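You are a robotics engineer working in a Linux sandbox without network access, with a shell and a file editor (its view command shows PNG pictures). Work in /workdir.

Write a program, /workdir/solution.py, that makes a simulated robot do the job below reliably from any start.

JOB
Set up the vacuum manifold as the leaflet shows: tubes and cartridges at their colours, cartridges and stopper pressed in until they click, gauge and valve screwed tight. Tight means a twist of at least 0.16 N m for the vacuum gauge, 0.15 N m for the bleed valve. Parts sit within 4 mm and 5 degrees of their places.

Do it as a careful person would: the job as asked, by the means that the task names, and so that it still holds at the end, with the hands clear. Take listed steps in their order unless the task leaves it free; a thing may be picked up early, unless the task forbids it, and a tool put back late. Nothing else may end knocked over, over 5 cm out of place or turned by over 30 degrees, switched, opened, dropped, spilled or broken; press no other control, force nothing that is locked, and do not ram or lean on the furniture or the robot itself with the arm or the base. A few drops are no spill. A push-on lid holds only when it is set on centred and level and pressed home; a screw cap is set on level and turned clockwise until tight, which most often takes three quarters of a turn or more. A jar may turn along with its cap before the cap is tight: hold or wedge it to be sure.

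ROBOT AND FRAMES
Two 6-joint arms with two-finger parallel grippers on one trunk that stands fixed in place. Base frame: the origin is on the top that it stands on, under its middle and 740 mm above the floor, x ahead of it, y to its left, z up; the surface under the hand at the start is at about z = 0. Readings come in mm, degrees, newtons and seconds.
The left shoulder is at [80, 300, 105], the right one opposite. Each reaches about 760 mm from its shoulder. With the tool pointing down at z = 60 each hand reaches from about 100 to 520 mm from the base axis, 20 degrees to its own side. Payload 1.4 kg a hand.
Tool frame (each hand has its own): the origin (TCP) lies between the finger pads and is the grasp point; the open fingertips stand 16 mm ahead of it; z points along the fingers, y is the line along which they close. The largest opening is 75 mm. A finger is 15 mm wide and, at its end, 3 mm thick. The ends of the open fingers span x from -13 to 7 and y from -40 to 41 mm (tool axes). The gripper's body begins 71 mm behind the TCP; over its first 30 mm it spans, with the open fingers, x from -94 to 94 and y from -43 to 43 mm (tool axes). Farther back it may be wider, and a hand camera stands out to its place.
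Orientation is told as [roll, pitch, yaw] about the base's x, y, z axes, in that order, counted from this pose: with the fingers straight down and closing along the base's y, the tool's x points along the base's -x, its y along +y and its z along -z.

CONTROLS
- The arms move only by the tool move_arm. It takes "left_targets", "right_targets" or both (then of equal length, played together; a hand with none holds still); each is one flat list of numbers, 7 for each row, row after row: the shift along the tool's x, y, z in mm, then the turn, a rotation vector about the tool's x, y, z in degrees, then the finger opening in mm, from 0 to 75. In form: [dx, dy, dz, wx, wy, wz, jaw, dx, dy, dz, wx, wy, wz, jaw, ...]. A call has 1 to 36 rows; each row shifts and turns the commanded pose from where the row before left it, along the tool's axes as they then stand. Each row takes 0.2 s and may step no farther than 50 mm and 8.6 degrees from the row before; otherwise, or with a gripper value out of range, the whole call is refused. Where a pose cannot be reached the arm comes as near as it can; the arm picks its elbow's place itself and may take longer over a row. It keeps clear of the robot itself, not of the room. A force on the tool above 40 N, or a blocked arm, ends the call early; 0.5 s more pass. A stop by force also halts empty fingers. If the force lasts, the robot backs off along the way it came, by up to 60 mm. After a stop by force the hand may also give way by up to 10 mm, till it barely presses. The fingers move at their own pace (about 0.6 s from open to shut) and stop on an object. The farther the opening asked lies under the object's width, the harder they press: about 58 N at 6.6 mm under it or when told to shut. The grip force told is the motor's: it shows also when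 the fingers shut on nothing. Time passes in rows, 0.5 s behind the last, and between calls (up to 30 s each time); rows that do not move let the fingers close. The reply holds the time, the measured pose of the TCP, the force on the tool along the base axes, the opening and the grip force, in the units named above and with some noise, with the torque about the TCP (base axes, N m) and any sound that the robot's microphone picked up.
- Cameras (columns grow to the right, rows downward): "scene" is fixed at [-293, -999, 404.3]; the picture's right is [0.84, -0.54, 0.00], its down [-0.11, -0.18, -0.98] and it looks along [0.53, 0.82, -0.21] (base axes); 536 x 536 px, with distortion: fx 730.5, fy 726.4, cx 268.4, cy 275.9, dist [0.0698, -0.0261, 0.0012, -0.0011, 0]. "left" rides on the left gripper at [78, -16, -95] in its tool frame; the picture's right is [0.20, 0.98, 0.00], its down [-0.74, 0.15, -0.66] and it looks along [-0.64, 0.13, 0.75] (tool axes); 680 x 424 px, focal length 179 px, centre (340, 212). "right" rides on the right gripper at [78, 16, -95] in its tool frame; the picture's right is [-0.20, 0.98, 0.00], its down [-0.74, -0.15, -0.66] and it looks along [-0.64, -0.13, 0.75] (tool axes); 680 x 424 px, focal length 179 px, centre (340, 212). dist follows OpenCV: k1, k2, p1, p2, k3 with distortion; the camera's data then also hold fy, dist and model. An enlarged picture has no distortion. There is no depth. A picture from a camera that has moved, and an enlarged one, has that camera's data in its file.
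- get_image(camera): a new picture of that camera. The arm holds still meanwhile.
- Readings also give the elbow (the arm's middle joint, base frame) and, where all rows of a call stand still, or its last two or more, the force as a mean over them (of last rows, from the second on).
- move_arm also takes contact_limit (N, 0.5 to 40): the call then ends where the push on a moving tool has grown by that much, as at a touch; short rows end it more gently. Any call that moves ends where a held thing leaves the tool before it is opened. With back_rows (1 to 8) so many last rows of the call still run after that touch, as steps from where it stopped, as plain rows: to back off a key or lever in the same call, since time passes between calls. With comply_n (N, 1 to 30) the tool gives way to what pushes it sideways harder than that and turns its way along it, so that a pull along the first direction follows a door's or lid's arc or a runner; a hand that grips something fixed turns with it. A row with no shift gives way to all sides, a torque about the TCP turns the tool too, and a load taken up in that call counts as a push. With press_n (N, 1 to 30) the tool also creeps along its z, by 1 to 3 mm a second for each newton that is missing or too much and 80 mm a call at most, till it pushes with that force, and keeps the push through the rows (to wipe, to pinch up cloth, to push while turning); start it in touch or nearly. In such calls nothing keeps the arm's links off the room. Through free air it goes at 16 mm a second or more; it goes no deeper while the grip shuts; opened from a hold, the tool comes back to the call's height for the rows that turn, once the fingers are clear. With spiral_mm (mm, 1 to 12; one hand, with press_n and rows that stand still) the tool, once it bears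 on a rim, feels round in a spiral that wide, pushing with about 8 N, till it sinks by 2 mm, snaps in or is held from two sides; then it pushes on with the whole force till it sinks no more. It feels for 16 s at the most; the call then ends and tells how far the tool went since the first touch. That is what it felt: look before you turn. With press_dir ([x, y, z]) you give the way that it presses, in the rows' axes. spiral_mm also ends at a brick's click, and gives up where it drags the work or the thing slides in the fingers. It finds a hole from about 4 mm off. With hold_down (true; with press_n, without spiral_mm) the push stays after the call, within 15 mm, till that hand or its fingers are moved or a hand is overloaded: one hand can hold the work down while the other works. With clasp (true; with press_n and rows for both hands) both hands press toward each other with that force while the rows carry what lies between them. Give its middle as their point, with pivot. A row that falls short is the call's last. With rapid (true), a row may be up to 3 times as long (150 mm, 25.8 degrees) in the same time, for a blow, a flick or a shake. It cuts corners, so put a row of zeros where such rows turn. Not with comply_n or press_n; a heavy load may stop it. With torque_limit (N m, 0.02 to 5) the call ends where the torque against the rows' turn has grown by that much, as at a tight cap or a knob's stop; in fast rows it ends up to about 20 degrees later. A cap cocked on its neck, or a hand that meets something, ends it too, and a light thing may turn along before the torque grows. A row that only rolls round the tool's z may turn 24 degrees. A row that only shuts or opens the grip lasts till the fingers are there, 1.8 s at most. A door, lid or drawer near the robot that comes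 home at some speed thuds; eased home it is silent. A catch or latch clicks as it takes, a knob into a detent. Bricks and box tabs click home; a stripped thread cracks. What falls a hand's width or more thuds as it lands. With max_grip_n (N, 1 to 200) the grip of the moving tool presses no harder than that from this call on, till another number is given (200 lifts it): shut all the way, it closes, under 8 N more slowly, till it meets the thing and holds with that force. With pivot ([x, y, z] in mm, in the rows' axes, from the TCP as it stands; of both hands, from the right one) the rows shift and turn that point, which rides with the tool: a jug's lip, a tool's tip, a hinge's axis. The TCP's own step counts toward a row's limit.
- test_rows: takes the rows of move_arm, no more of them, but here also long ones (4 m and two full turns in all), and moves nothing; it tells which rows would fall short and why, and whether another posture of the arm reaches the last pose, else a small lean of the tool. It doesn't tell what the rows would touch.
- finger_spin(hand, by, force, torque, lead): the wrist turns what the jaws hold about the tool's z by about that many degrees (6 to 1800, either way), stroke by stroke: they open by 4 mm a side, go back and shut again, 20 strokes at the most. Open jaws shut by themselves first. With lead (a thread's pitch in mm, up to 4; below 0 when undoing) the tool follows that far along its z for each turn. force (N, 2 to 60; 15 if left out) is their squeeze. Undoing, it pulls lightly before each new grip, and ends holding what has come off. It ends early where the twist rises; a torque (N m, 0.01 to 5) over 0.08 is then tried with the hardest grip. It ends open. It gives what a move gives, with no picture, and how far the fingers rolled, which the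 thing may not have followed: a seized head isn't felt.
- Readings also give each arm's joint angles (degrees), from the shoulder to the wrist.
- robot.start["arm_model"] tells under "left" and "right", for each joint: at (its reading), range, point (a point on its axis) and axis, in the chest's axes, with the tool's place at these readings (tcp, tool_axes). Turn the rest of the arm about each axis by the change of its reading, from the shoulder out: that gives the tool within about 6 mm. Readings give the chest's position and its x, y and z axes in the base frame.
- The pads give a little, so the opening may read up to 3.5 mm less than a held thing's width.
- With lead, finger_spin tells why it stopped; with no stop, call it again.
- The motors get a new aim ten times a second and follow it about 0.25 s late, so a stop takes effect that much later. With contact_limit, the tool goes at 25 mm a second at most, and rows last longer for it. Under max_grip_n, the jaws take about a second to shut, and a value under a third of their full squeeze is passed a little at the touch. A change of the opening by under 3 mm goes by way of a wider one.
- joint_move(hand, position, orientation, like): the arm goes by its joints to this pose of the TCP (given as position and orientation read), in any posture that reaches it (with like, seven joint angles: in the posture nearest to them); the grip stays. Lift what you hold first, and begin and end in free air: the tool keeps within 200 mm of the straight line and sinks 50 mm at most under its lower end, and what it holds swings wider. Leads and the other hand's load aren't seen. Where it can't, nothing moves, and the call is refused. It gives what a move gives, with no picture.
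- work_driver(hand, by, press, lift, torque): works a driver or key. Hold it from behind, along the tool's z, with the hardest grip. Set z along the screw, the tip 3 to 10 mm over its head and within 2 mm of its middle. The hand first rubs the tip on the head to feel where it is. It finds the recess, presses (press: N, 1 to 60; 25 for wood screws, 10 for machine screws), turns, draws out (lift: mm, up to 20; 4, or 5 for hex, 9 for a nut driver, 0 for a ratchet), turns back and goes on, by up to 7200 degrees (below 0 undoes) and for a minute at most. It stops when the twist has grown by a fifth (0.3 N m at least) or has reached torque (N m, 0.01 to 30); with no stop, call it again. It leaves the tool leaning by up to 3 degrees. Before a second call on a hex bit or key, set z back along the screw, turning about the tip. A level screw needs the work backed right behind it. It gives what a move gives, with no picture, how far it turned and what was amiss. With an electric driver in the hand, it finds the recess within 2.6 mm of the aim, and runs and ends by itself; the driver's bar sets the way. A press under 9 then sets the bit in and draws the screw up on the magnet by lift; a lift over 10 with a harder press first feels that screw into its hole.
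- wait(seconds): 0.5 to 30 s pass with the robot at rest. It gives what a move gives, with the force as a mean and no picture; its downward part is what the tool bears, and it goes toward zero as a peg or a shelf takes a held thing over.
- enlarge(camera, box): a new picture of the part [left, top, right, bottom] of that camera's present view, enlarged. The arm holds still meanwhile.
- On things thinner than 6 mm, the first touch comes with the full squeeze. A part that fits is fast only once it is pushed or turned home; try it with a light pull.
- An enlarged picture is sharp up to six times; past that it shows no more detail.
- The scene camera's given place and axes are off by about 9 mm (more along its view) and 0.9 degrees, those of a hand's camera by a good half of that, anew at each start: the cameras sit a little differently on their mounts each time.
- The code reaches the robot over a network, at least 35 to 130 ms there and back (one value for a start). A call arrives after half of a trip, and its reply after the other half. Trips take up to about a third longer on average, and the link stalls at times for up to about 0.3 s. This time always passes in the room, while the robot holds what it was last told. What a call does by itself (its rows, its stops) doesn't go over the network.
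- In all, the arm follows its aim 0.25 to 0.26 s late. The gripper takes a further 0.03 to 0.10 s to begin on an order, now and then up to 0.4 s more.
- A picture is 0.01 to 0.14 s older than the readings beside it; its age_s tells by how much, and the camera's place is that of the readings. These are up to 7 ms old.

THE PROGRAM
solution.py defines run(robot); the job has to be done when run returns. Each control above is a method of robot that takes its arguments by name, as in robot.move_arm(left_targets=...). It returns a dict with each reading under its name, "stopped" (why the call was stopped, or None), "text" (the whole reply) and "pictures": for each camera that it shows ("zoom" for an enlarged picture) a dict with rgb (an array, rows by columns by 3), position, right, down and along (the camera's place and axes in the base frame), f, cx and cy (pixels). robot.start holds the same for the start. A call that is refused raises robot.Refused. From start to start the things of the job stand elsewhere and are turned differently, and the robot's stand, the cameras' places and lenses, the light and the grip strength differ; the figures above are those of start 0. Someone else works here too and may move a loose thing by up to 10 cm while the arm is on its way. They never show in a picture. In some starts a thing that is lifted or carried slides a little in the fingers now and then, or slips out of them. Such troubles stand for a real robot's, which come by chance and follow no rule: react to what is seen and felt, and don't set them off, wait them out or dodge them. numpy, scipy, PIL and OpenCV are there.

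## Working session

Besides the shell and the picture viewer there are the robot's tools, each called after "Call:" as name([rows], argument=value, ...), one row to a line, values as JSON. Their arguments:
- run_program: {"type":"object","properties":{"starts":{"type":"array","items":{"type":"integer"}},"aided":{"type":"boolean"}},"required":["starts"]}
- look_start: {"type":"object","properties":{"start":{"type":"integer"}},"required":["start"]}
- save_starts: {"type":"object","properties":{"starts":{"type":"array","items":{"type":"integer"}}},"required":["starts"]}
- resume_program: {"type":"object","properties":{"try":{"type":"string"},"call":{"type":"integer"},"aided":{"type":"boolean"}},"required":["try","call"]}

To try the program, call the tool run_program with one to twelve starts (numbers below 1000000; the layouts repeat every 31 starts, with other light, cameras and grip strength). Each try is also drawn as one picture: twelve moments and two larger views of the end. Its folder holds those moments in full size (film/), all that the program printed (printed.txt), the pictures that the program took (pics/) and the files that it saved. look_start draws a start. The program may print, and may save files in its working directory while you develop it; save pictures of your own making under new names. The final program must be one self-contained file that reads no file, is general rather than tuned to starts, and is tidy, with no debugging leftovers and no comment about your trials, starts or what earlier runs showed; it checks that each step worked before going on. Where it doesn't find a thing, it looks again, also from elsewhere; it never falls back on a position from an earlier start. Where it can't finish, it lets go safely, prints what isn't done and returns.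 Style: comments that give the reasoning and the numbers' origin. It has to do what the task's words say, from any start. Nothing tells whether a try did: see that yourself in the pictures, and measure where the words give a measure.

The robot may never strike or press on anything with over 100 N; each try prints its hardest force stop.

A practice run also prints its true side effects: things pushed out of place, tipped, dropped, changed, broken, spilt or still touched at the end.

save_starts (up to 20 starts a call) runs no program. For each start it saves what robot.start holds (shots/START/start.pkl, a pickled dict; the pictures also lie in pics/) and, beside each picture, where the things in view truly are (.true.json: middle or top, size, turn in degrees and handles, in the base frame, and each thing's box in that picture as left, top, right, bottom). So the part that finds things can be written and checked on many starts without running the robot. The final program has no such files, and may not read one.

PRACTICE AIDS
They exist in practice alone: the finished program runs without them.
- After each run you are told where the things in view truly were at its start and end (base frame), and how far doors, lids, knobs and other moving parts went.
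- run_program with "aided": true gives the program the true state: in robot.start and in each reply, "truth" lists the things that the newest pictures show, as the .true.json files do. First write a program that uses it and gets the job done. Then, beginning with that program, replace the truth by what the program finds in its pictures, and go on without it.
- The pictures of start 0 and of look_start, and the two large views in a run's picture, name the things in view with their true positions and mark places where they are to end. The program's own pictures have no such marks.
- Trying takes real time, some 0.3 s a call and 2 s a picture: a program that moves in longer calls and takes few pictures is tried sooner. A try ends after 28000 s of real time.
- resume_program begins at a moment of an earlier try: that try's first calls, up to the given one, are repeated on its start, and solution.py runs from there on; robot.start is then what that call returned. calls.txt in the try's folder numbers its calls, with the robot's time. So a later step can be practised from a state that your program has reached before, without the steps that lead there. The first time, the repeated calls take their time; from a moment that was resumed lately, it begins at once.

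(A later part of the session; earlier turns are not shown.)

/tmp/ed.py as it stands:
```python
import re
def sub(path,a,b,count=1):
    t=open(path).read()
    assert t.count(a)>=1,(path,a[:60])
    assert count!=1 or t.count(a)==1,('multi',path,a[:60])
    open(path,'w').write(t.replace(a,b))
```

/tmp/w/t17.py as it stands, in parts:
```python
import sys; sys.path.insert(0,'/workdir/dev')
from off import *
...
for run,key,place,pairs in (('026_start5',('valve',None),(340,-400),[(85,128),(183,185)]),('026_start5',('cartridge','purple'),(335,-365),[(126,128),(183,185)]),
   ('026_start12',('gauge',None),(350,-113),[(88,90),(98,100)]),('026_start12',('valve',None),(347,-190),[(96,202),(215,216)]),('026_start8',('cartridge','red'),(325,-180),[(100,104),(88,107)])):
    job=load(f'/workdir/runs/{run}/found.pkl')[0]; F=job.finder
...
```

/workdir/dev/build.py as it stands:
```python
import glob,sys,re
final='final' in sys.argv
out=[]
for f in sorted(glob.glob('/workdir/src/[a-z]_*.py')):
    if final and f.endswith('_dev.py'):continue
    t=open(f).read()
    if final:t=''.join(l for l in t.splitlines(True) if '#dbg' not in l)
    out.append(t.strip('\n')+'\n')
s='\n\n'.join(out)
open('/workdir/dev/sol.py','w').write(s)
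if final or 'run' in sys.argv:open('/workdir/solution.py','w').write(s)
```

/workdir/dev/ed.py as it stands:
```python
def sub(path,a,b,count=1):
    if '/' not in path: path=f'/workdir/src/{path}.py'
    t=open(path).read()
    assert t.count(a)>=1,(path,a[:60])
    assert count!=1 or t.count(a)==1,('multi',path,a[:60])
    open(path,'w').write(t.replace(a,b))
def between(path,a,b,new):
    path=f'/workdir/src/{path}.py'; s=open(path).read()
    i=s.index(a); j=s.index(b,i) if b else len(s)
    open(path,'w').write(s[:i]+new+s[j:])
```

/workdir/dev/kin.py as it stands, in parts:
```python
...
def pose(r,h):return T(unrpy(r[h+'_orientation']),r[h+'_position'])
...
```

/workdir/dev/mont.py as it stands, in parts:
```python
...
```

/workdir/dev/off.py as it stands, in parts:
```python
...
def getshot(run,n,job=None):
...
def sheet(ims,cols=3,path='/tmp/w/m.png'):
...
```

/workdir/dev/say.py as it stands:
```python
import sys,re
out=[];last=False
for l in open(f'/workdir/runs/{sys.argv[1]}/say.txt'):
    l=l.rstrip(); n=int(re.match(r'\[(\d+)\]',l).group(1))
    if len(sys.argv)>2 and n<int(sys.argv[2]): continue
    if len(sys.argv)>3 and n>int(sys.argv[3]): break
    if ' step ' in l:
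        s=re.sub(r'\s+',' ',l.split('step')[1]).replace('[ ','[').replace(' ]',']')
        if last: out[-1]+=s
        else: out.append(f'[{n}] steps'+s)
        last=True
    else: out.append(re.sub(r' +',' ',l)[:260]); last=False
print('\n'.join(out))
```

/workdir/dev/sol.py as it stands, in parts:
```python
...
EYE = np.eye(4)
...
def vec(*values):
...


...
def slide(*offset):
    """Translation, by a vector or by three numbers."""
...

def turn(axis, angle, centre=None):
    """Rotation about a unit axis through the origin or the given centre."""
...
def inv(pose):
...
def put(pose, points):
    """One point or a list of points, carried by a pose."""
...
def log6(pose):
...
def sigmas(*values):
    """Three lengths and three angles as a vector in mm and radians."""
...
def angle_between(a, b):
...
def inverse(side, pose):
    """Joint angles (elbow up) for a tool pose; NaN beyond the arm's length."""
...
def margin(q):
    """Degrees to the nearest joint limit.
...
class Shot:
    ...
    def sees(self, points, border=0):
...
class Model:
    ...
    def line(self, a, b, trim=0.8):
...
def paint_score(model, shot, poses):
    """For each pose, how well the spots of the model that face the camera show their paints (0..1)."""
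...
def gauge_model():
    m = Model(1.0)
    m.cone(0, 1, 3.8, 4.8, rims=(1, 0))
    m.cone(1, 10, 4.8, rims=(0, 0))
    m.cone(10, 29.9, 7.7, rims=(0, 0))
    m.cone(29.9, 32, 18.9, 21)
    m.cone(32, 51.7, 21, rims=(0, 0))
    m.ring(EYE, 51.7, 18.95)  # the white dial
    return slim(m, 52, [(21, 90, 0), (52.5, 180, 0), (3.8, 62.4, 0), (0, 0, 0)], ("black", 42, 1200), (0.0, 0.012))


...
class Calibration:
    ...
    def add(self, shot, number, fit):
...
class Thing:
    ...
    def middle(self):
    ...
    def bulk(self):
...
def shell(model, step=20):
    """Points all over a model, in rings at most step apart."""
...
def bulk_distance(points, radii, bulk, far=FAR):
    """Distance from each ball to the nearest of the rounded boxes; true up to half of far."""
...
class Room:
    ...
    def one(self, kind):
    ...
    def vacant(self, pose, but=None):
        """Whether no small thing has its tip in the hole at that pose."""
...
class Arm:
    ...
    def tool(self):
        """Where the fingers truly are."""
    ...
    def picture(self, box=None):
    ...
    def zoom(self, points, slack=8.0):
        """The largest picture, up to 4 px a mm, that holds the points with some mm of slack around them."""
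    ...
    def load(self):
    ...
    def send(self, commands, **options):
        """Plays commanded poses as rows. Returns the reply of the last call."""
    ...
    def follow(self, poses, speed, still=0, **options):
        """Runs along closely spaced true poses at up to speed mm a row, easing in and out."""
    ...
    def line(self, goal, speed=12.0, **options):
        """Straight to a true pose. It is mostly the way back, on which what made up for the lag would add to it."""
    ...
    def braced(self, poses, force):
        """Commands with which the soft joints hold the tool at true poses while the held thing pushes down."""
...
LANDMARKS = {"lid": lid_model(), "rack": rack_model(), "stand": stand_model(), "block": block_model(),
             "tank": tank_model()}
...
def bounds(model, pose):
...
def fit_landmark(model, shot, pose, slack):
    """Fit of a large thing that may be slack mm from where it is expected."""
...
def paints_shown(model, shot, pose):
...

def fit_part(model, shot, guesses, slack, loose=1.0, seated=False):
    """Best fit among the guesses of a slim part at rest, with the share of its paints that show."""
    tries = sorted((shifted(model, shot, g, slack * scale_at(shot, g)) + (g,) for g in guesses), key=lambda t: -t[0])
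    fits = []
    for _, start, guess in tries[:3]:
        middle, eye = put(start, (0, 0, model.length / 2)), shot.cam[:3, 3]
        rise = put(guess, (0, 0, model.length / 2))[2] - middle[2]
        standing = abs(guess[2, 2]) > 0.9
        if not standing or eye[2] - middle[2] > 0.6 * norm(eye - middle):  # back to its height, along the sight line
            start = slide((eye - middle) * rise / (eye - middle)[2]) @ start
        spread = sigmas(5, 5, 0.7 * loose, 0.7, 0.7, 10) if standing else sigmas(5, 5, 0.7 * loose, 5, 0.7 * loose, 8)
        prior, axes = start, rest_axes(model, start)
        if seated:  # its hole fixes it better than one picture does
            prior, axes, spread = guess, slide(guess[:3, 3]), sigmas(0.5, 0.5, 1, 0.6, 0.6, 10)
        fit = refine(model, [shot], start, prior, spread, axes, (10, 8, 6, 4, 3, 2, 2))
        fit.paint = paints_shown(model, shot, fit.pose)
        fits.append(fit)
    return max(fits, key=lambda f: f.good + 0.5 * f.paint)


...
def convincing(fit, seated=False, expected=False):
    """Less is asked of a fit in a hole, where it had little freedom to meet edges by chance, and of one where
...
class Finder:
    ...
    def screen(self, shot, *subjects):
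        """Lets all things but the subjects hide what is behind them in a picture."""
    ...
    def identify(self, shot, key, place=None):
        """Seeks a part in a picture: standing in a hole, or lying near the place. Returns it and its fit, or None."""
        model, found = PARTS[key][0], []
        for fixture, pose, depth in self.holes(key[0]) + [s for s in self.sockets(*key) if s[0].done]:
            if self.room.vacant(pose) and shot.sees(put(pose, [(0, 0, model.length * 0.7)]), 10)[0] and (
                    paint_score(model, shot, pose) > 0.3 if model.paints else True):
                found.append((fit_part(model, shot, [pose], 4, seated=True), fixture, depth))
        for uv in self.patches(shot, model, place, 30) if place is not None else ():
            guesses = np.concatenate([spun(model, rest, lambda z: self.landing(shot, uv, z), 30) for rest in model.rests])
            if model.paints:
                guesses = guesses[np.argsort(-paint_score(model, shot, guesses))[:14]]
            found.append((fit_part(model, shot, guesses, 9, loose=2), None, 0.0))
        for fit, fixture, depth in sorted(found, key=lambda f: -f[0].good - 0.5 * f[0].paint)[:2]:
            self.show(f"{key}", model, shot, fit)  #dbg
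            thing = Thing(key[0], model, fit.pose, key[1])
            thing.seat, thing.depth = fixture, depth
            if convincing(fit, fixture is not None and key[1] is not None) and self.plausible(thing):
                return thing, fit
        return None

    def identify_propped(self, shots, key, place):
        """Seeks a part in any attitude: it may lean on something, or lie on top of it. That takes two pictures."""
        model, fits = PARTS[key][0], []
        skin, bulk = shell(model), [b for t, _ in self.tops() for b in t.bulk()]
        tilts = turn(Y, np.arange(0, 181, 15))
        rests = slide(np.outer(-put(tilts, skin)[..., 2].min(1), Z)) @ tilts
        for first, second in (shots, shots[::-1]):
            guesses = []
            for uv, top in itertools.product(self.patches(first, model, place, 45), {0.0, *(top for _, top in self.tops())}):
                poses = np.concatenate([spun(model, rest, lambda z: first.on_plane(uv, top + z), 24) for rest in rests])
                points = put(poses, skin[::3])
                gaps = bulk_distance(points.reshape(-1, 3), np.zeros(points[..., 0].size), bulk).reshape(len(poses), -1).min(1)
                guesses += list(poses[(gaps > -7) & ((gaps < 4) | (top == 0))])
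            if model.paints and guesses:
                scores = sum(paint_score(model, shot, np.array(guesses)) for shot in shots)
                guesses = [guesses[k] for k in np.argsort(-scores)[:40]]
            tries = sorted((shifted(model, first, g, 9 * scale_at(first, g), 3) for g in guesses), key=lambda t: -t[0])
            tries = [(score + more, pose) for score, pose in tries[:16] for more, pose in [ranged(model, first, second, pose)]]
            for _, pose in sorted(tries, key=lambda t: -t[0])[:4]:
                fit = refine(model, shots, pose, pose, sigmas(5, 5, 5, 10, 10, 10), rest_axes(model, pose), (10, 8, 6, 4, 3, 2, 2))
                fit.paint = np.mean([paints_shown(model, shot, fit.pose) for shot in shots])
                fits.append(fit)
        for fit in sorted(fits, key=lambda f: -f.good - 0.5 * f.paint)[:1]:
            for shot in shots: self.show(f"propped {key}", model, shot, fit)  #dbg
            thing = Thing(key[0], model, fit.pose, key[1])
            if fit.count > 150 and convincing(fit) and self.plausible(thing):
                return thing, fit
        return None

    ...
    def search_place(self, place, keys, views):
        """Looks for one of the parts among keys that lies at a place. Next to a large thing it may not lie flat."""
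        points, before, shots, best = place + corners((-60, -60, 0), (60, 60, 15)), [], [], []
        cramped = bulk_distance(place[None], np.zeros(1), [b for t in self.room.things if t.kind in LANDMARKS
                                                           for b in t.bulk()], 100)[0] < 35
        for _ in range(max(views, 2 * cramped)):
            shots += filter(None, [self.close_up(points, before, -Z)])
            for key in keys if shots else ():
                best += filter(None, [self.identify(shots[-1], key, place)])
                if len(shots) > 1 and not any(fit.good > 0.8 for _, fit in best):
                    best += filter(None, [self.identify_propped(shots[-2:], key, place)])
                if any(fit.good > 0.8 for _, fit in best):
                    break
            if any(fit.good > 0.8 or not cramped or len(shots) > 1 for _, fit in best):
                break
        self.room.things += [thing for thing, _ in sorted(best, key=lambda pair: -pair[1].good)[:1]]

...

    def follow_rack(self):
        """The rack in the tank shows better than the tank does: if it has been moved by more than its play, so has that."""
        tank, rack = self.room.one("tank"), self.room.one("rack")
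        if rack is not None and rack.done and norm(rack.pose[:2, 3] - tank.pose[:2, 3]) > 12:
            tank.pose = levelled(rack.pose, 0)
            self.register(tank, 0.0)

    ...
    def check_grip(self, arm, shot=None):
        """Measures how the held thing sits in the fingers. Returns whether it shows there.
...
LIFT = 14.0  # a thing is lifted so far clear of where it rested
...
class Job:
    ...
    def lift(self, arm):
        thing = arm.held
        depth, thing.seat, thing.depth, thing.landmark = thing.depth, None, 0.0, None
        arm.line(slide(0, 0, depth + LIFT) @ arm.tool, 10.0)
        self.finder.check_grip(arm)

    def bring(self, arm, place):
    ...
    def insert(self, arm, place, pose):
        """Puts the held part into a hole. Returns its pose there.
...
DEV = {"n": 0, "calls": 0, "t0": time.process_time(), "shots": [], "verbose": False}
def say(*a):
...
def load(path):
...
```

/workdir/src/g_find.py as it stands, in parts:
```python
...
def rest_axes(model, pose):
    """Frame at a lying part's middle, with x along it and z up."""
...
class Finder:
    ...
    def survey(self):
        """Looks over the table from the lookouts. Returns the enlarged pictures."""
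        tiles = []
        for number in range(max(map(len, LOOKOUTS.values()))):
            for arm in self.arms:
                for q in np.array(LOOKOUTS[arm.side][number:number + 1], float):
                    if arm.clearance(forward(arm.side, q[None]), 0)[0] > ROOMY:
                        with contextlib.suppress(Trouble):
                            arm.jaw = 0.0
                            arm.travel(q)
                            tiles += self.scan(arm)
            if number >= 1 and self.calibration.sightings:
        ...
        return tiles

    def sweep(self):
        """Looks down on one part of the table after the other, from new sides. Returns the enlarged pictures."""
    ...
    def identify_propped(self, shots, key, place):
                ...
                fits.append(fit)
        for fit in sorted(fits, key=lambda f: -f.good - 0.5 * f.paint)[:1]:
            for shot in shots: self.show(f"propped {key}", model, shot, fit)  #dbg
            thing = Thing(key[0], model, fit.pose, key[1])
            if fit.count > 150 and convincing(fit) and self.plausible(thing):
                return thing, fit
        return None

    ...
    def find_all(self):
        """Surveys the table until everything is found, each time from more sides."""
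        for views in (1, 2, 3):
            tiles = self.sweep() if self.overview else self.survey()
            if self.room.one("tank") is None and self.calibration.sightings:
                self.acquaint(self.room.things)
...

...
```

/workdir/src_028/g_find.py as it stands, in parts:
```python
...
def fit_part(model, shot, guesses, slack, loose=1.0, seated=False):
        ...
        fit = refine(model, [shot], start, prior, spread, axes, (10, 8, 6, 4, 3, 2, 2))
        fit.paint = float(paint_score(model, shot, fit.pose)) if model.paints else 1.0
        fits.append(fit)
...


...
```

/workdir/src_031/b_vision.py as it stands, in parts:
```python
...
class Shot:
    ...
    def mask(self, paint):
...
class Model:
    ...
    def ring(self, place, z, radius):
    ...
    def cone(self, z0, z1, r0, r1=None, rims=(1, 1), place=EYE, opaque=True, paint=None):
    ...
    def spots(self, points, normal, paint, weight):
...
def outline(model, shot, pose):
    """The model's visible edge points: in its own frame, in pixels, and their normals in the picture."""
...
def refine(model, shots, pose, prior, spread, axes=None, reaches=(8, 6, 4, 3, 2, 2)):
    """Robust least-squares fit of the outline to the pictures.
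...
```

```bash
cd /workdir; cat > /tmp/w/e3.py <<'E'
import sys; sys.path.insert(0,'/workdir/dev')
from ed import *
sub('c_parts','''    m.cone(32, 51.7, 21, rims=(0, 0))
    m.ring(EYE, 51.7, 18.95)  # the white dial
''','''    m.cone(32, 51.7, 21, rims=(0, 0), paint="black")
    m.ring(EYE, 51.7, 18.95)  # the white dial
    m.spots(put(turn(Z, np.arange(0, 360, 30)), (11, 0, 51.7)), Z, "white", 1)
''')
sub('g_find','''        for fit in sorted(fits, key=lambda f: -f.good - 0.5 * f.paint)[:1]:
''','''        for fit in sorted(fits, key=lambda f: -f.good - 0.5 * f.paint)[:1]:
            # The two camera places disagree by a millimetre or so: each picture has its own say on the outline.
            fit.good = np.mean([refine(model, [shot], fit.pose, fit.pose, sigmas(1, 1, 1, 1.5, 1.5, 1.5),
                                       rest_axes(model, fit.pose), (4, 3, 2, 2)).good for shot in shots])
''')
sub('g_find','''        for views in (1, 2, 3):
            tiles = self.sweep() if self.overview else self.survey()
''','''        tiles = []
        for views in (1, 2, 3):
            tiles += self.sweep() if self.overview else self.survey()
''')
E
python3 /tmp/w/e3.py; python3 dev/build.py; grep -n "class Fit" -A16 src/b_vision.py; grep -n "paints" src/g_find.py | cut -c1-160; sed -i "s/('026_start8',('cartridge','red'),(325,-180),\[(100,104),(88,107)\])/('026_start8',('cartridge','red'),(325,-180),[(100,104),(88,107)]),('031_start12',('gauge',None),(352,-115),[(92,93)]),('031_start12',('gauge',None),(241,-299),[(115,116)]),('031_start12',('gauge',None),(368,680),[(179,180)]),('031_start12',('stopper',None),(352,-115),[(92,93)])/" /tmp/w/t17.py; python3 /tmp/w/t17.py; cat /tmp/w/fk1.txt
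```

```text
263:class Fit:
264-    """A fitted pose, its edge points in view, which of them meet an edge, and its information."""
265-
266-    def __init__(self, pose, points=np.zeros((0, 3)), met=np.zeros(0, bool), information=None):
267-        self.pose, self.points, self.met, self.information = pose, points, met, information
268-        self.count, self.good = len(met), met.sum() / max(len(met), 1)
269-
270-    @property
271-    def tip(self):
272-        """The share of the points at a slim part's tip that meet an edge."""
273-        at_tip = self.points[:, 2] < 3.5
274-        return self.met[at_tip].sum() / max(at_tip.sum(), 5)
275-
276-
277-def refine(model, shots, pose, prior, spread, axes=None, reaches=(8, 6, 4, 3, 2, 2)):
278-    """Robust least-squares fit of the outline to the pictures.
279-
30:    paints = [[paint] if paint else COLOURS for _, paint in model.marks]
32:    for paint in {p for options in paints for p in options}:
38:    found = [np.vstack([patches[p] for p in options]) for options in paints]
99:def paints_shown(model, shot, pose):
100:    return float(paint_score(model, shot, pose)) if model.paints else 0.65  # a middling share
104:    """Best fit among the guesses of a slim part at rest, with the share of its paints that show."""
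118:        fit.paint = paints_shown(model, shot, fit.pose)
132:    the thing was known to be: there its paints may be in the shade."""
489:                    paint_score(model, shot, pose) > 0.3 if model.paints else True):
493:            if model.paints:
517:            if model.paints and guesses:
524:                fit.paint = np.mean([paints_shown(model, shot, fit.pose) for shot in shots])
026_start5 ('valve', None) (85, 128) True g 0.86 p 0.83 n 319 [ 333.8 -411.7   17. ] tilt 57.0 low -2.8 2.6
026_start5 ('valve', None) (183, 185) True g 0.73 p 0.74 n 344 [ 332.7 -412.1   18.5] tilt 60.0 low 0.1 10.7
026_start5 ('cartridge', 'purple') (126, 128) True g 0.85 p 1.0 n 597 [ 337.9 -357.9    8.6] tilt 87.0 low -0.8 2.7
026_start5 ('cartridge', 'purple') (183, 185) True g 0.92 p 0.89 n 501 [ 338.1 -358.7    8.5] tilt 89.0 low -1.3 5.7
026_start12 ('gauge', None) (88, 90) True g 0.88 p 0.88 n 568 [ 342.6 -117.2   22.6] tilt 44.0 low 0.5 3.4
026_start12 ('gauge', None) (98, 100) False g 0.32 p 0.63 n 352 [352.6 -86.6   8.5] tilt 56.0 low -10.0 3.3
026_start12 ('valve', None) (96, 202) True g 0.87 p 0.97 n 230 [ 341.6 -191.4   31.6] tilt 10.0 low 1.4 2.5
026_start12 ('valve', None) (215, 216) True g 0.83 p 0.8 n 261 [ 341.8 -191.2   34.7] tilt 176.0 low 4.5 5.2
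026_start8 ('cartridge', 'red') (100, 104) True g 0.88 p 0.97 n 535 [ 318.3 -205.9   31.6] tilt 90.0 low 21.1 2.3
026_start8 ('cartridge', 'red') (88, 107) True g 0.88 p 0.96 n 443 [ 317.9 -205.    33.1] tilt 89.0 low 23.5 2.6
031_start12 ('gauge', None) (92, 93) True g 0.73 p 0.91 n 520 [ 342.  -115.3   21.4] tilt 44.0 low -0.8 3.5
031_start12 ('gauge', None) (115, 116) False g 0.37 p 0.64 n 448 [ 233.4 -304.2    1.6] tilt 88.0 low -19.3 1.7
031_start12 ('gauge', None) (179, 180) False g 0.3 p 0.17 n 712 [339.9 672.3  34.1] tilt 120.0 low 3.0 1.0
031_start12 ('stopper', None) (92, 93) True g 0.71 p 0.98 n 213 [ 338.2 -109.8   25.5] tilt 3.0 low 5.4 5.2
```

```bash
cd /workdir; cat > /tmp/w/e4.py <<'E'
import sys; sys.path.insert(0,'/workdir/dev')
from ed import *
between('g_find','def paints_shown','def fit_part','')
sub('g_find','fit.paint = paints_shown(model, shot, fit.pose)','fit.paint = float(paint_score(model, shot, fit.pose))')
sub('g_find','np.mean([paints_shown(model','np.mean([paint_score(model')
sub('g_find','''            if self.room.vacant(pose) and shot.sees(put(pose, [(0, 0, model.length * 0.7)]), 10)[0] and (
                    paint_score(model, shot, pose) > 0.3 if model.paints else True):
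''','''            if (self.room.vacant(pose) and shot.sees(put(pose, [(0, 0, model.length * 0.7)]), 10)[0]
                    and paint_score(model, shot, pose) > 0.3):
''')
sub('g_find','''            if model.paints:
                guesses = guesses[np.argsort(-paint_score(model, shot, guesses))[:14]]
''','''            guesses = guesses[np.argsort(-paint_score(model, shot, guesses))[:60 if key[0] == "gauge" else 14]]
''')
sub('g_find','if model.paints and guesses:','if guesses:')
sub('g_find','if fit.count > 150 and convincing(fit)','if fit.count * (fit.good - 0.5) > 60 and convincing(fit)')
sub('g_find','sorted(best, key=lambda pair: -pair[1].good)[:1]]','sorted(best, key=lambda pair: (0.5 - pair[1].good) * pair[1].count)[:1]]')
E
python3 /tmp/w/e4.py; python3 dev/build.py; cat > /tmp/w/t32.py <<'E'
import sys; sys.path.insert(0,'/workdir/dev')
from off import *
import os,re,time
os.chdir('/tmp/w/fake')
seen=set()
for run in sorted(glob.glob('/workdir/runs/02[4-9]_*')+glob.glob('/workdir/runs/03*'))[::-1]:
    st=run.split('start')[1]
    if not os.path.exists(run+'/found.pkl') or int(st)%31 in seen: continue
    L=[re.match(r"\[\d+\]\s+fit (\d+) \('gauge', None\) g([\d.]+) n\d+ p[\d.]+ \[(.*)\]",l) for l in open(run+'/say.txt')]
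    L=[m for m in L if m and float(m.group(2))>0.62]
    if not L: continue
    seen.add(int(st)%31)
    job=load(run+'/found.pkl')[0]; F=job.finder
    g=job.room.one('gauge')
    job.room.things=[t for t in job.room.things if t.kind!='gauge']
    for m in L[:1]:
        s=F.screen(getshot(run,int(m.group(1)),job)); got=[]
        F.show=lambda name,model,shot,fit: got.append(fit)
        r=F.identify(s,('gauge',None),None if g is None or g.seat else vec(*g.middle[:2],10))
        print(run[-11:],m.group(1),'was',m.group(2),'seat' if g and g.seat else '',bool(r),[(round(float(f.good),2),round(f.paint,2),int(angle_between(f.pose[:3,2],Z))) for f in got])
E
python3 /tmp/w/t32.py; cat /tmp/w/fk1.txt
```

```text
/031_start9 110 was 0.72  False [(0.72, 0.33, 179)]
/031_start8 91 was 0.94 seat True [(0.93, 1.0, 0)]
/031_start5 81 was 0.96 seat True [(0.96, 1.0, 0)]
/031_start3 89 was 0.96 seat True [(0.96, 1.0, 0)]
/031_start2 92 was 0.89 seat True [(0.88, 1.0, 0)]
031_start11 102 was 0.96 seat True [(0.96, 1.0, 0)]
/031_start1 89 was 0.86 seat True [(0.85, 1.0, 0)]
/031_start0 94 was 0.93 seat True [(0.93, 1.0, 0)]
/028_start7 84 was 0.97 seat True [(0.96, 1.0, 0)]
/028_start6 89 was 0.94 seat True [(0.94, 1.0, 0)]
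/028_start4 89 was 0.92 seat True [(0.92, 1.0, 0)]
028_start18 84 was 0.95 seat True [(0.95, 1.0, 0)]
028_start16 90 was 0.95 seat True [(0.95, 1.0, 0)]
028_start15 82 was 0.91 seat True [(0.91, 1.0, 0)]
028_start14 91 was 0.95  True [(0.95, 0.67, 63)]
028_start10 110 was 1.00 seat True [(0.98, 0.67, 0)]
026_start13 88 was 0.64 seat True [(0.96, 1.0, 0)]
  301 stopcock cost 14.5 left slant 0 w 0 at [176. 410.   7.]
  350 stopcock cost 11.7 left slant 0 w 0 at [137. 310.   7.]
  426 stopper cost 15.5 left slant 0 w 0 at [306. -95.   8.]
  463 stopcock cost 13.1 left slant 0 w 0 at [562. 269.   5.]
  527 red cartridge cost 17.7 right slant 0 w 0 at [309. 221.   9.]
  579 blue cartridge cost 21.5 left slant 0 w 0 at [283. 355.   9.]
  615 yellow cartridge cost 22.0 left slant 0 w 0 at [312. 376.   9.]
  632 yellow cartridge cost 12.6 left slant -60 w 16 at [241. 765.   9.]
028_start15 calls 654 rows 3491 cpu 104
  253 stopcock cost 12.3 right slant 0 w 0 at [260. 156.   7.]
  348 stopper cost 16.1 right slant 0 w 0 at [96. 36.  7.]
  416 stopcock cost 10.9 left slant 0 w 0 at [358. 324.   7.]
  461 stopcock cost 11.5 left slant 0 w 0 at [138. 392.   7.]
  587 green cartridge cost 11.1 left slant -50 w 16 at [313.  60.   9.]
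028_start18 calls 609 rows 3159 cpu 84
```

```bash
cd /workdir; cat > /tmp/w/t33.py <<'E'
import sys; sys.path.insert(0,'/workdir/dev')
from off import *
ims=[]
for run,n in (('031_start9',110),('028_start14',91),('028_start10',110)):
    s=getshot('/workdir/runs/'+run,n)
    ims+=[cv2.resize(cv2.imread(glob.glob(f'/workdir/runs/{run}/fit/{n:04d}_gauge*')[0]),(680,424)),cv2.resize(np.dstack([s.mask('black'),s.mask('white'),s.mask('white')]).astype('u1')*255,(680,424))]
sheet(ims,2)
E
python3 /tmp/w/t33.py; grep -n "def shade" -A10 src/b_vision.py
```

```text
70:    def shade(self):
71-        """Brightness relative to the table nearby, which takes out exposure and broad shadows."""
72-        def make():
73-            grey = self.image.mean(2) + 4
74-            table = self.mask("table")[::8, ::8].astype("f")
75-            total = cv2.GaussianBlur(table * grey[::8, ::8], (0, 0), 5) + 0.02 * np.median(grey)
76-            return grey / cv2.resize(total / (cv2.GaussianBlur(table, (0, 0), 5) + 0.02), grey.shape[::-1])
77-        return self.cached("shade", make)
78-
79-    def mask(self, paint):
80-        def make():
```

View /tmp/w/m.png

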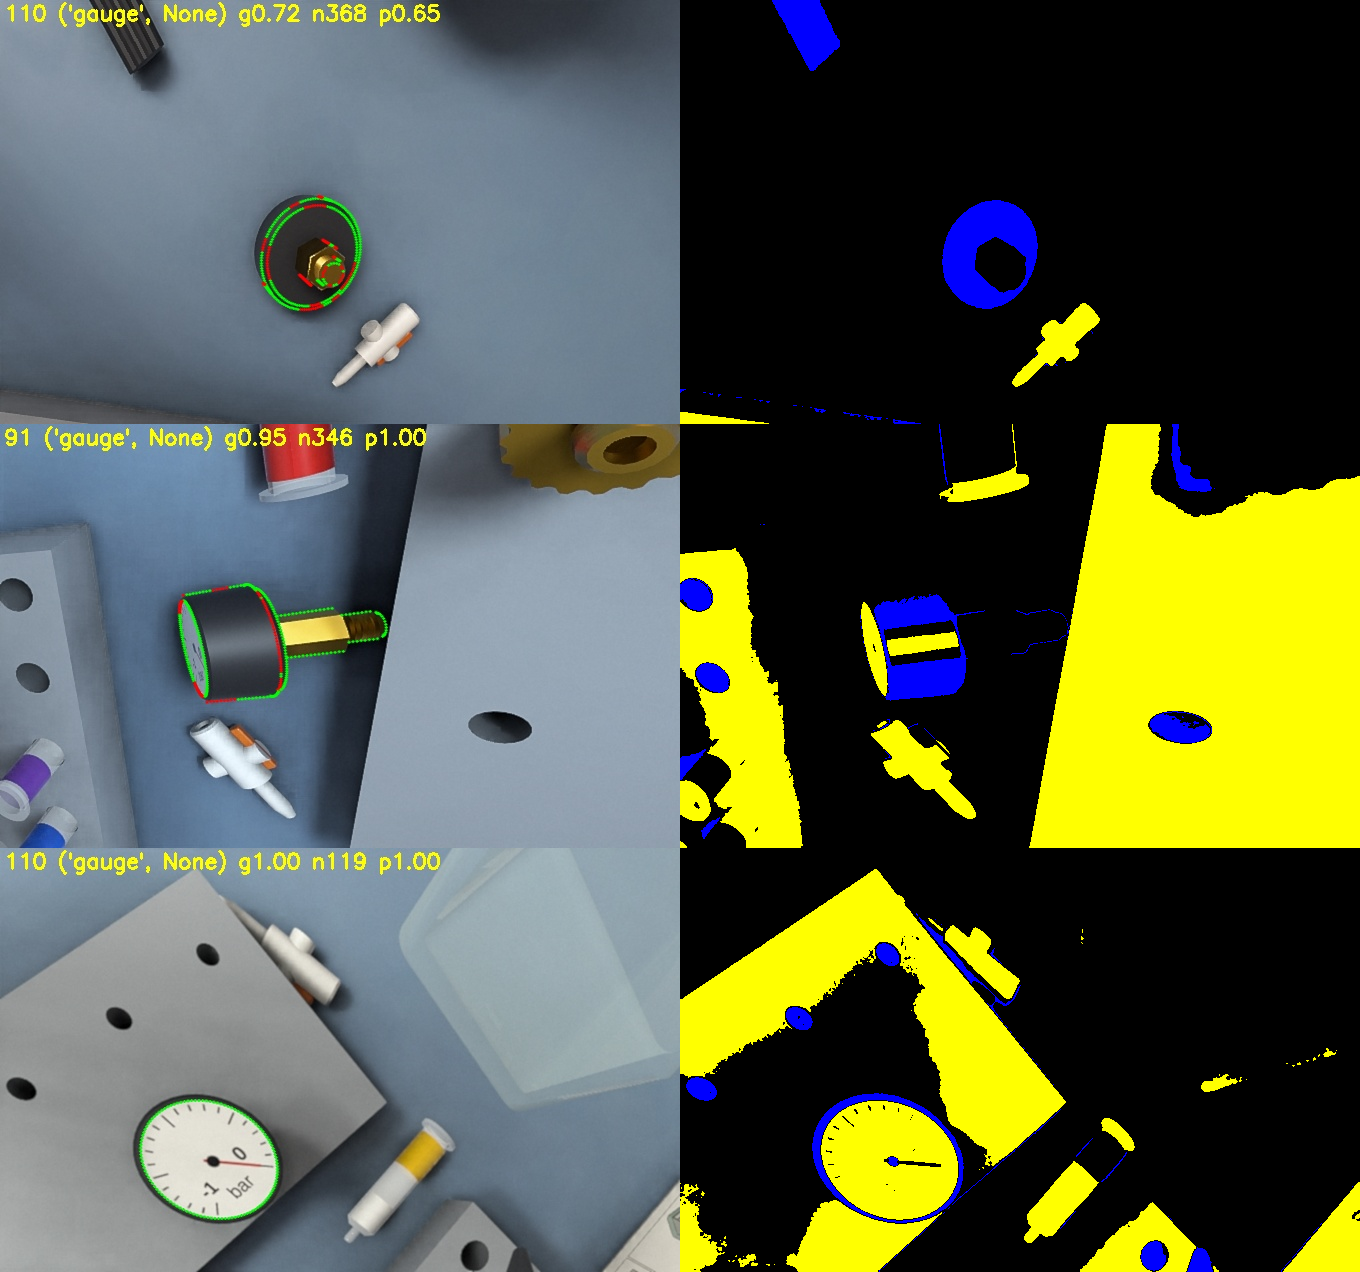

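```bash
cd /workdir; cat > /tmp/w/e5.py <<'E'
import sys; sys.path.insert(0,'/workdir/dev')
from ed import *
sub('c_parts','''    m.spots(put(turn(Z, np.arange(0, 360, 30)), (11, 0, 51.7)), Z, "white", 1)
''','''    m.spots(put(turn(Z, np.arange(0, 360, 30)), (11, 0, 51.7)), Z, "white", 2)
    m.spots(put(turn(Z, np.arange(0, 360, 30)), (16, 0, 29.9)), -Z, "black", 2)
''')
sub('j_job','''        depth, thing.seat, thing.depth, thing.landmark = thing.depth, None, 0.0, None
        arm.line(slide(0, 0, depth + LIFT) @ arm.tool, 10.0)
        self.finder.check_grip(arm)
''','''        start, touched = arm.tool, self.finder.touched(thing)
        depth, thing.seat, thing.depth, thing.landmark = thing.depth, None, 0.0, None
        arm.line(slide(0, 0, depth + LIFT) @ start, 10.0)
        for fixture, force in itertools.product(touched, (12, 18, 24)):
            if self.finder.came_along(arm, fixture):
                self.pry(arm, fixture, start, force)
                arm.line(slide(0, 0, LIFT) @ start, 10.0)
            else:
                break
        self.finder.check_grip(arm)

    def pry(self, arm, fixture, tool, force):
        """Frees a part that is wedged on a fixture's edge: presses it down there and rocks it, the table backing that."""
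        arm.line(tool, 10.0)
        axes = rest_axes(arm.held.model, arm.held.pose)
        phase = np.linspace(0, 2 * np.pi, 13)
        poses = axes @ turn(Y, 12 * np.sin(phase)) @ inv(axes) @ tool
        arm.send(arm.braced(poses, force))
''')
sub('g_find','''    def follow_rack(self):
''','''    def touched(self, thing):
        """The fixtures that a loose part lies against."""
        points = put(thing.pose, shell(thing.model, 5))
        return [t for t in self.room.things if t.kind in ("block", "stand") and thing.seat is None
                and thing.kind not in LANDMARKS and bulk_distance(points, np.zeros(len(points)), t.bulk()).min() < 2]

    def came_along(self, arm, fixture):
        """Whether a fixture has risen with the part that was lifted off it: by 9 mm, that tips it by 3 degrees or more."""
        shot = self.screen(arm.zoom(bounds(fixture.model, fixture.pose), 10), fixture)
        fit = fit_landmark(fixture.model, shot, fixture.pose, 8)
        self.show("along " + fixture.name, fixture.model, shot, fit)  #dbg
        rise = put(fit.pose @ inv(fixture.pose), arm.held.middle)[2] - arm.held.middle[2]
        say("   along", round(rise, 1), angle_between(fit.pose[:3, 2], Z).round(1))  #dbg
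        return fit.count > 60 and fit.good > 0.6 and rise > 4 and angle_between(fit.pose[:3, 2], Z) > 1.8

    def follow_rack(self):
''')
E
python3 /tmp/w/e5.py; python3 dev/build.py;  python3 /tmp/w/t32.py | grep "start9\|start14\|start10"; cat dev/conf.py
cat > dev/conf.py <<'E'
SURVEY = False
RESUME = {8: "/workdir/runs/031_start8/c977.pkl", 9: "/workdir/runs/031_start9/cartridge.pkl"}[int(os.getcwd().split("start")[1].split("_")[0])] if "runs" in os.getcwd() else None
if RESUME and "start8" in RESUME:
    def _t(arm, label):
        arm.picture()
        say("EXP", label, [(t["name"][:14], t["centre"], t.get("yaw"), t.get("tilt")) for t in DEV["truth"] or [] if "block" in t["name"] or ("red" in t["name"] and "artr" in t["name"])], arm.force, arm.tool[:3, 3], arm.width)
    _pry = Job.pry
    def _p(self, arm, fixture, tool, force):
        _t(arm, "before")
        _pry(self, arm, fixture, tool, force)
        _t(arm, "pressed")
    Job.pry = _p
    _lift = Job.lift
    def _l(self, arm):
        _lift(self, arm); _t(arm, "lifted")
        raise SystemError("end of experiment")
    Job.lift = _l
    Job.withdraw = lambda self: None
E
python3 dev/build.py run
```

```text
/031_start9 110 was 0.72  False [(0.72, 0.57, 179)]
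028_start14 91 was 0.95  True [(0.95, 0.67, 63)]
028_start10 110 was 1.00 seat True [(0.98, 1.0, 0)]
RESUME, SURVEY = None, False
```

Call:
resume_program(try="031_start8", call=977, aided=true)

```text
start 8: the program ran to its end; ended at 1514 s after 42 calls; force stops 2, the hardest at 50 N; side effects: vm cartridge0 is still touched; picture: runs/032_start8/film.png
truly, at the start (base frame, mm): collection rack middle [170.0, 111.0, 53.0], turned -59.0 degrees; manifold lid middle [432.0, 332.0, 22.0], turned -81.0 degrees; red collection tube middle [466.0, -301.0, 54.0], turned -94.0 degrees; stopcock middle [432.0, 26.0, 6.0], turned -99.0 degrees; yellow collection tube middle [460.0, -389.0, 54.0], turned -94.0 degrees; stopcock middle [444.0, -61.0, 6.0], turned 34.0 degrees; green collection tube middle [472.0, -213.0, 54.0], turned -94.0 degrees; stopcock middle [223.0, -65.0, 6.0], turned -49.0 degrees; blue collection tube middle [463.0, -345.0, 54.0], turned -94.0 degrees; stopcock middle [392.0, -213.0, 6.0], turned -6.0 degrees; purple collection tube middle [469.0, -257.0, 54.0], turned -94.0 degrees; stopcock middle [495.0, -162.0, 6.0], turned -118.0 degrees; red cartridge middle [327.0, -203.0, 31.0], turned 168.0 degrees; yellow cartridge middle [414.0, -151.0, 9.0], turned -92.0 degrees; green cartridge middle [412.0, -385.0, 42.0], turned 86.0 degrees; blue cartridge middle [421.0, -254.0, 42.0], turned 86.0 degrees
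truly, at the end (base frame, mm): collection rack middle [328.0, 10.0, 61.0], turned -90.0 degrees; manifold lid middle [328.0, 11.0, 138.0], turned -90.0 degrees; stopcock middle [309.0, 28.0, 140.0], turned -91.0 degrees; stopcock middle [309.0, -6.0, 140.0], turned -90.0 degrees; green collection tube middle [309.0, 27.0, 61.0], turned -39.0 degrees; stopcock middle [309.0, -40.0, 140.0], turned -90.0 degrees; blue collection tube middle [309.0, -7.0, 61.0], turned 50.0 degrees; stopcock middle [309.0, 61.0, 140.0], turned -91.0 degrees; purple collection tube middle [310.0, -41.0, 61.0], turned -21.0 degrees; stopcock middle [309.0, 95.0, 140.0], turned -90.0 degrees; red cartridge middle [328.0, -206.0, 44.0], turned 167.0 degrees; yellow cartridge middle [307.0, 62.0, 194.0], turned 99.0 degrees; green cartridge middle [309.0, 28.0, 194.0], turned 139.0 degrees; blue cartridge middle [309.0, -6.0, 194.0], turned 111.0 degrees; purple cartridge middle [309.0, -40.0, 194.0], turned 111.0 degrees; port stopper middle [309.0, -74.0, 136.0], turned 50.0 degrees
Traceback (most recent call last):
  File "solution.py", line 3324, in run
    job.assemble()
    ~~~~~~~~~~~~^^
  File "solution.py", line 3116, in assemble
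    self.complete(kinds)
    ~~~~~~~~~~~~~^^^^^^^
  File "solution.py", line 3080, in complete
    self.advance(thing)
    ~~~~~~~~~~~~^^^^^^^
  File "solution.py", line 3012, in advance
    self.lift(arm)
    ~~~~~~~~~^^^^^
  File "<string>", line 16, in _l
SystemError: end of experiment
CHECKPOINT end call 1019 cpu 11 {'move_arm': (20, 57, 159), 'enlarge': (15, 19, 0), 'get_image': (7, 7, 0)}
not done: ['red cartridge'] rss 173
```

```bash
cd /workdir; python3 dev/say.py 032_start8 0 2000 | grep -v "residual" | cut -c1-260 | head -70
```

```text
[980] fit 302 lid g0.94 n354 p0.00 [320.8 7.7 114.9]
[981] lever [2.6 0. ] yaw -91.6
[981] fit 303 stopcock g0.92 n106 p0.54 [302.8 25.1 113.7]
[981] moved by [-0.3 0.7 -0.7] tilt 0.3
[981] REVIEW stopcock [-17.5 -19.2 -1. ] 0.4 0.7
[982] fit 304 lid g0.95 n354 p0.00 [321. 7.7 115. ]
[983] lever [2.6 0. ] yaw -91.0
[983] fit 305 stopcock g0.90 n105 p0.40 [301.5 -42.6 114. ]
[983] moved by [-0.2 0. -0.4] tilt 0.3
[983] REVIEW stopcock [ 50.3 -19.2 -0.8] 0.2 0.1
[984] fit 306 lid g0.94 n354 p0.00 [321. 7.7 114.9]
[985] lever [2.6 0. ] yaw -92.4
[985] fit 307 stopcock g0.92 n89 p0.54 [302.7 58.9 114.1]
[985] moved by [-0.3 0.4 -0.4] tilt 0.3
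[985] REVIEW stopcock [-51.2 -19.6 -0.8] 0.1 1.5
[986] fit 308 lid g0.94 n354 p0.00 [321. 7.7 115. ]
[987] lever [2.6 0. ] yaw -90.4
[987] fit 309 stopcock g0.84 n175 p0.67 [303.7 92.7 113.9]
[987] moved by [-0.2 0.3 0. ] tilt 0.1
[987] REVIEW stopcock [-84.9 -19.1 -1. ] 0.1 -0.5
[988] fit 310 lid g0.94 n354 p0.00 [321. 7.7 115. ]
[989] lever [2.6 0. ] yaw -90.2
[989] fit 311 stopcock g0.94 n102 p0.43 [301.9 -8.7 114.2]
[989] moved by [-0. 0.2 -0.1] tilt 0.0
[989] REVIEW stopcock [ 16.4 -19.2 -0.7] 0.1 -0.6
[989] plan red cartridge 16.2 hops 2 right slant 115 w 15.5 24.5 first 1.9
[992] fit 312 red cartridge g0.91 n269 p1.00 [ 306.7 -245.4 32.9]
[992] moved by [-2.2 -2.1 0.7] tilt 1.0
[993] steps [0.4 0.3 -0.6] [0.5 0.2 -0.3] [-0.5 -0. 0.9] [0.2 -1. 0.5] [0.7 -0.2 -0.8]
[998] closed 14.5 of 15.5 grip 37.8
[1000] fit 313 along block g0.95 n140 p0.00 [ 251.3 -251.9 7.2]
[1000] along 10.6 3.7
[1001] EXP before [('red cartridge', [328.0, -206.0, 41.0], 167.0, 91)] [ 0.2 -0.5 -6.6] [ 319.1 -215.2 52.6] 14.5
[1004] EXP pressed [('red cartridge', [330.0, -206.0, 31.0], 166.0, 90)] [ 4.3 -9.2 28.2] [ 317.9 -215. 34.2] 14.5
[1006] fit 316 along block g0.99 n139 p0.00 [ 251.3 -252.1 7.5]
[1006] along 11.0 3.5
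[1007] EXP before [('red cartridge', [328.0, -206.0, 42.0], 167.0, 91)] [ 0.7 0.3 -6.5] [ 319.1 -215.5 52.1] 14.5
[1009] [1509s r ] F [-2.2 -1.2 4.4] T [-0.25, 0.15, 0.0] e [-1.3 2.3 25. ] [ 0.9 -0. -2.1] w 14.5 stops so far: 1, the hardest at 50 N | stopped in row 3 (right hand): the force on the tool passed its limit at 50 N (the readings are from after the stop); the c
[1010] EXP pressed [('red cartridge', [330.0, -206.0, 31.0], 166.0, 90)] [-2.2 -1.2 4.4] [ 319.6 -215. 39.8] 14.5
[1012] fit 319 along block g0.99 n139 p0.00 [ 251.3 -252.4 8. ]
[1012] along 11.7 3.5
[1013] EXP before [('red cartridge', [329.0, -207.0, 42.0], 167.0, 90)] [ 0.8 -0.6 -5.3] [ 319.5 -216. 52.7] 14.5
[1015] [1513s r ] F [ 2.3 -1.3 4.7] T [-0.14, 0.07, 0.03] e [-1.2 3.6 34.4] [ 1.6 0.1 -2.4] w 14.5 stops so far: 2, the hardest at 50 N | stopped in row 2 (right hand): the force on the tool passed its limit at 49 N (the readings are from after the stop); the 
[1016] EXP pressed [('red cartridge', [330.0, -206.0, 31.0], 167.0, 90)] [ 2.3 -1.3 4.7] [ 320.3 -215.3 40.2] 14.5
[1018] fit 322 held red cartridge g0.84 n176 p0.00 [ 307.9 -247.7 45.2]
[1018] grip changed [-0.4 0.3 -0.1] [ 0. -0.8 0.1] t 0.94 tip [-0.3 0.4 -0.2]
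[1019] EXP lifted [('red cartridge', [328.0, -206.0, 44.0], 167.0, 90)] [ 0.1 -0.6 -6.3] [ 318.7 -215.3 54. ] 14.5
[1019] CHECKPOINT end
```

```bash
cd /workdir; cat > dev/conf.py <<'E'
SURVEY = False
RESUME = {8: "/workdir/runs/031_start8/c977.pkl", 9: "/workdir/runs/031_start9/cartridge.pkl"}[int(os.getcwd().split("start")[1].split("_")[0])] if "runs" in os.getcwd() else None
if RESUME and "start8" in RESUME:
    Job.review = lambda *a: None
    def _t(job, arm, label, fixture):
        shot = job.finder.screen(arm.zoom(bounds(fixture.model, fixture.pose), 10), fixture)
        fit = fit_landmark(fixture.model, shot, fixture.pose, 12)
        job.finder.show("exp " + label, fixture.model, shot, fit)
        say("EXP", label, [(t["centre"], t.get("yaw"), t.get("tilt")) for t in DEV["truth"] or [] if ("red" in t["name"] and "artr" in t["name"])], "F", arm.force, "T", arm.torque.round(2).tolist(), arm.width, "block", round(fit.good, 2), (fit.pose - fixture.pose)[:3, 3], np.degrees(log6(inv(fixture.pose) @ fit.pose)[3:]))
    def _l(self, arm):
        thing = arm.held
        start, (fixture,) = arm.tool, self.finder.touched(thing)
        thing.seat = None
        axes = rest_axes(thing.model, thing.pose)
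        s = np.sign(put(inv(axes), fixture.pose[:3, 3])[1])  # block on this side of y
        fl = vec(37, 0, 0)
        moves = dict(yawout=turn(Z, 20 * s, fl), rollout=turn(X, 25 * s), rollin=turn(X, -25 * s), tipup=turn(Y, 25, fl),
                     yawdown=turn(Y, -20, fl) @ turn(Z, 15 * s, fl), flangeout=turn(Z, -15 * s, -fl), out=slide(0, -20 * s, 0), along=slide(20, 0, 0))
        for name in ORDER:
            goal = axes @ moves[name] @ inv(axes) @ start
            if margin(inverse(arm.side, goal)) < 0:
                say("EXP", name, "unreachable"); continue
            arm.follow(between(arm.tool, goal, 8), 8.0)
            _t(self, arm, name, fixture)
            arm.line(slide(0, 0, 14) @ arm.tool, 10.0)
            _t(self, arm, name + "lifted", fixture)
            if not self.finder.came_along(arm, fixture):
                break
            arm.follow(between(arm.tool, start, 8), 8.0)
        raise SystemError("end of experiment")
    ORDER = "yawout tipup rollout rollin flangeout yawdown out along".split()
    Job.lift = _l
    Job.withdraw = lambda self: None
E
python3 dev/build.py run
```

```text
(no output)
```

Call:
resume_program(try="031_start8", call=977, aided=true)

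```text
start 8: the program ran to its end; ended at 1488 s after 14 calls; force stops 0; side effects: vm cartridge0 is still touched; picture: runs/033_start8/film.png
truly, at the start (base frame, mm): collection rack middle [170.0, 111.0, 53.0], turned -59.0 degrees; manifold lid middle [432.0, 332.0, 22.0], turned -81.0 degrees; red collection tube middle [466.0, -301.0, 54.0], turned -94.0 degrees; stopcock middle [432.0, 26.0, 6.0], turned -99.0 degrees; yellow collection tube middle [460.0, -389.0, 54.0], turned -94.0 degrees; stopcock middle [444.0, -61.0, 6.0], turned 34.0 degrees; green collection tube middle [472.0, -213.0, 54.0], turned -94.0 degrees; stopcock middle [223.0, -65.0, 6.0], turned -49.0 degrees; blue collection tube middle [463.0, -345.0, 54.0], turned -94.0 degrees; stopcock middle [392.0, -213.0, 6.0], turned -6.0 degrees; purple collection tube middle [469.0, -257.0, 54.0], turned -94.0 degrees; stopcock middle [495.0, -162.0, 6.0], turned -118.0 degrees; red cartridge middle [327.0, -203.0, 31.0], turned 168.0 degrees; yellow cartridge middle [414.0, -151.0, 9.0], turned -92.0 degrees; green cartridge middle [412.0, -385.0, 42.0], turned 86.0 degrees; blue cartridge middle [421.0, -254.0, 42.0], turned 86.0 degrees
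truly, at the end (base frame, mm): collection rack middle [328.0, 10.0, 61.0], turned -90.0 degrees; manifold lid middle [328.0, 11.0, 138.0], turned -90.0 degrees; stopcock middle [309.0, 28.0, 140.0], turned -91.0 degrees; stopcock middle [309.0, -6.0, 140.0], turned -90.0 degrees; green collection tube middle [309.0, 27.0, 61.0], turned -39.0 degrees; stopcock middle [309.0, -40.0, 140.0], turned -90.0 degrees; stopcock middle [309.0, 61.0, 140.0], turned -91.0 degrees; purple collection tube middle [310.0, -41.0, 61.0], turned -21.0 degrees; red cartridge middle [337.0, -206.0, 40.0], turned -177.0 degrees; green cartridge middle [309.0, 28.0, 194.0], turned 139.0 degrees; blue cartridge middle [309.0, -6.0, 194.0], turned 111.0 degrees; purple cartridge middle [309.0, -40.0, 194.0], turned 111.0 degrees; port stopper middle [309.0, -74.0, 136.0], turned 50.0 degrees; vacuum gauge middle [352.0, 87.0, 150.0], turned 66.0 degrees; bleed valve middle [352.0, -65.0, 153.0], turned 130.0 degrees; fittings block middle [279.0, -264.0, 18.0], turned -91.0 degrees
Traceback (most recent call last):
  File "solution.py", line 3324, in run
    job.assemble()
    ~~~~~~~~~~~~^^
  File "solution.py", line 3116, in assemble
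    self.complete(kinds)
    ~~~~~~~~~~~~~^^^^^^^
  File "solution.py", line 3080, in complete
    self.advance(thing)
    ~~~~~~~~~~~~^^^^^^^
  File "solution.py", line 3012, in advance
    self.lift(arm)
    ~~~~~~~~~^^^^^
  File "<string>", line 30, in _l
SystemError: end of experiment
CHECKPOINT end call 991 cpu 5 {'move_arm': (10, 24, 69), 'enlarge': (4, 4, 0)}
not done: ['red cartridge'] rss 173
```

```bash
cd /workdir; python3 dev/say.py 033_start8 0 2000 | grep "EXP\|along \|plan\|stop" | cut -c1-260 | head -70
```

```text
[977] plan red cartridge 17.9 hops 2 right slant -105 w 15.5 24.5 first 2.0
[988] EXP yawout [([337.0, -205.0, 31.0], -177.0, 91)] F [-5.3 0.3 0.2] T [-0.21, 0.06, -0.31] 14.7 block 0.17 [-5.5 -1.5 -5.7] [-0.3 0.6 0.9]
[990] EXP yawoutlifted [([337.0, -206.0, 40.0], -177.0, 91)] F [-2.4 0.5 -4.6] T [0.02, -0.08, -0.14] 14.7 block 0.14 [-3.8 -3.5 4.3] [0.3 0.4 1.5]
[991] fit 305 along block g0.14 n259 p0.00 [ 249.9 -256. 2. ]
[991] along 2.6 1.0
```

```bash
cd /workdir; python3 - <<'E'
s=open('dev/conf.py').read()
s=s.replace('ORDER = "yawout tipup rollout rollin flangeout yawdown out along"','ORDER = "rollin rollout tipup rolldown"')
s=s.replace('moves = dict(','moves = dict(rolldown=slide(0, -6 * s, -12) @ turn(X, 28 * s), ')
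s=s.replace('if ("red" in t["name"] and "artr" in t["name"])','if "block" in t["name"] or ("red" in t["name"] and "artr" in t["name"])')
s=s.replace('if not self.finder.came_along(arm, fixture):','if False:')
s=s.replace('goal = axes @ moves[name]','goal = slide(0, 0, -3) @ axes @ moves[name]')
open('dev/conf.py','w').write(s)
E
python3 dev/build.py run
```

```text
(no output)
```

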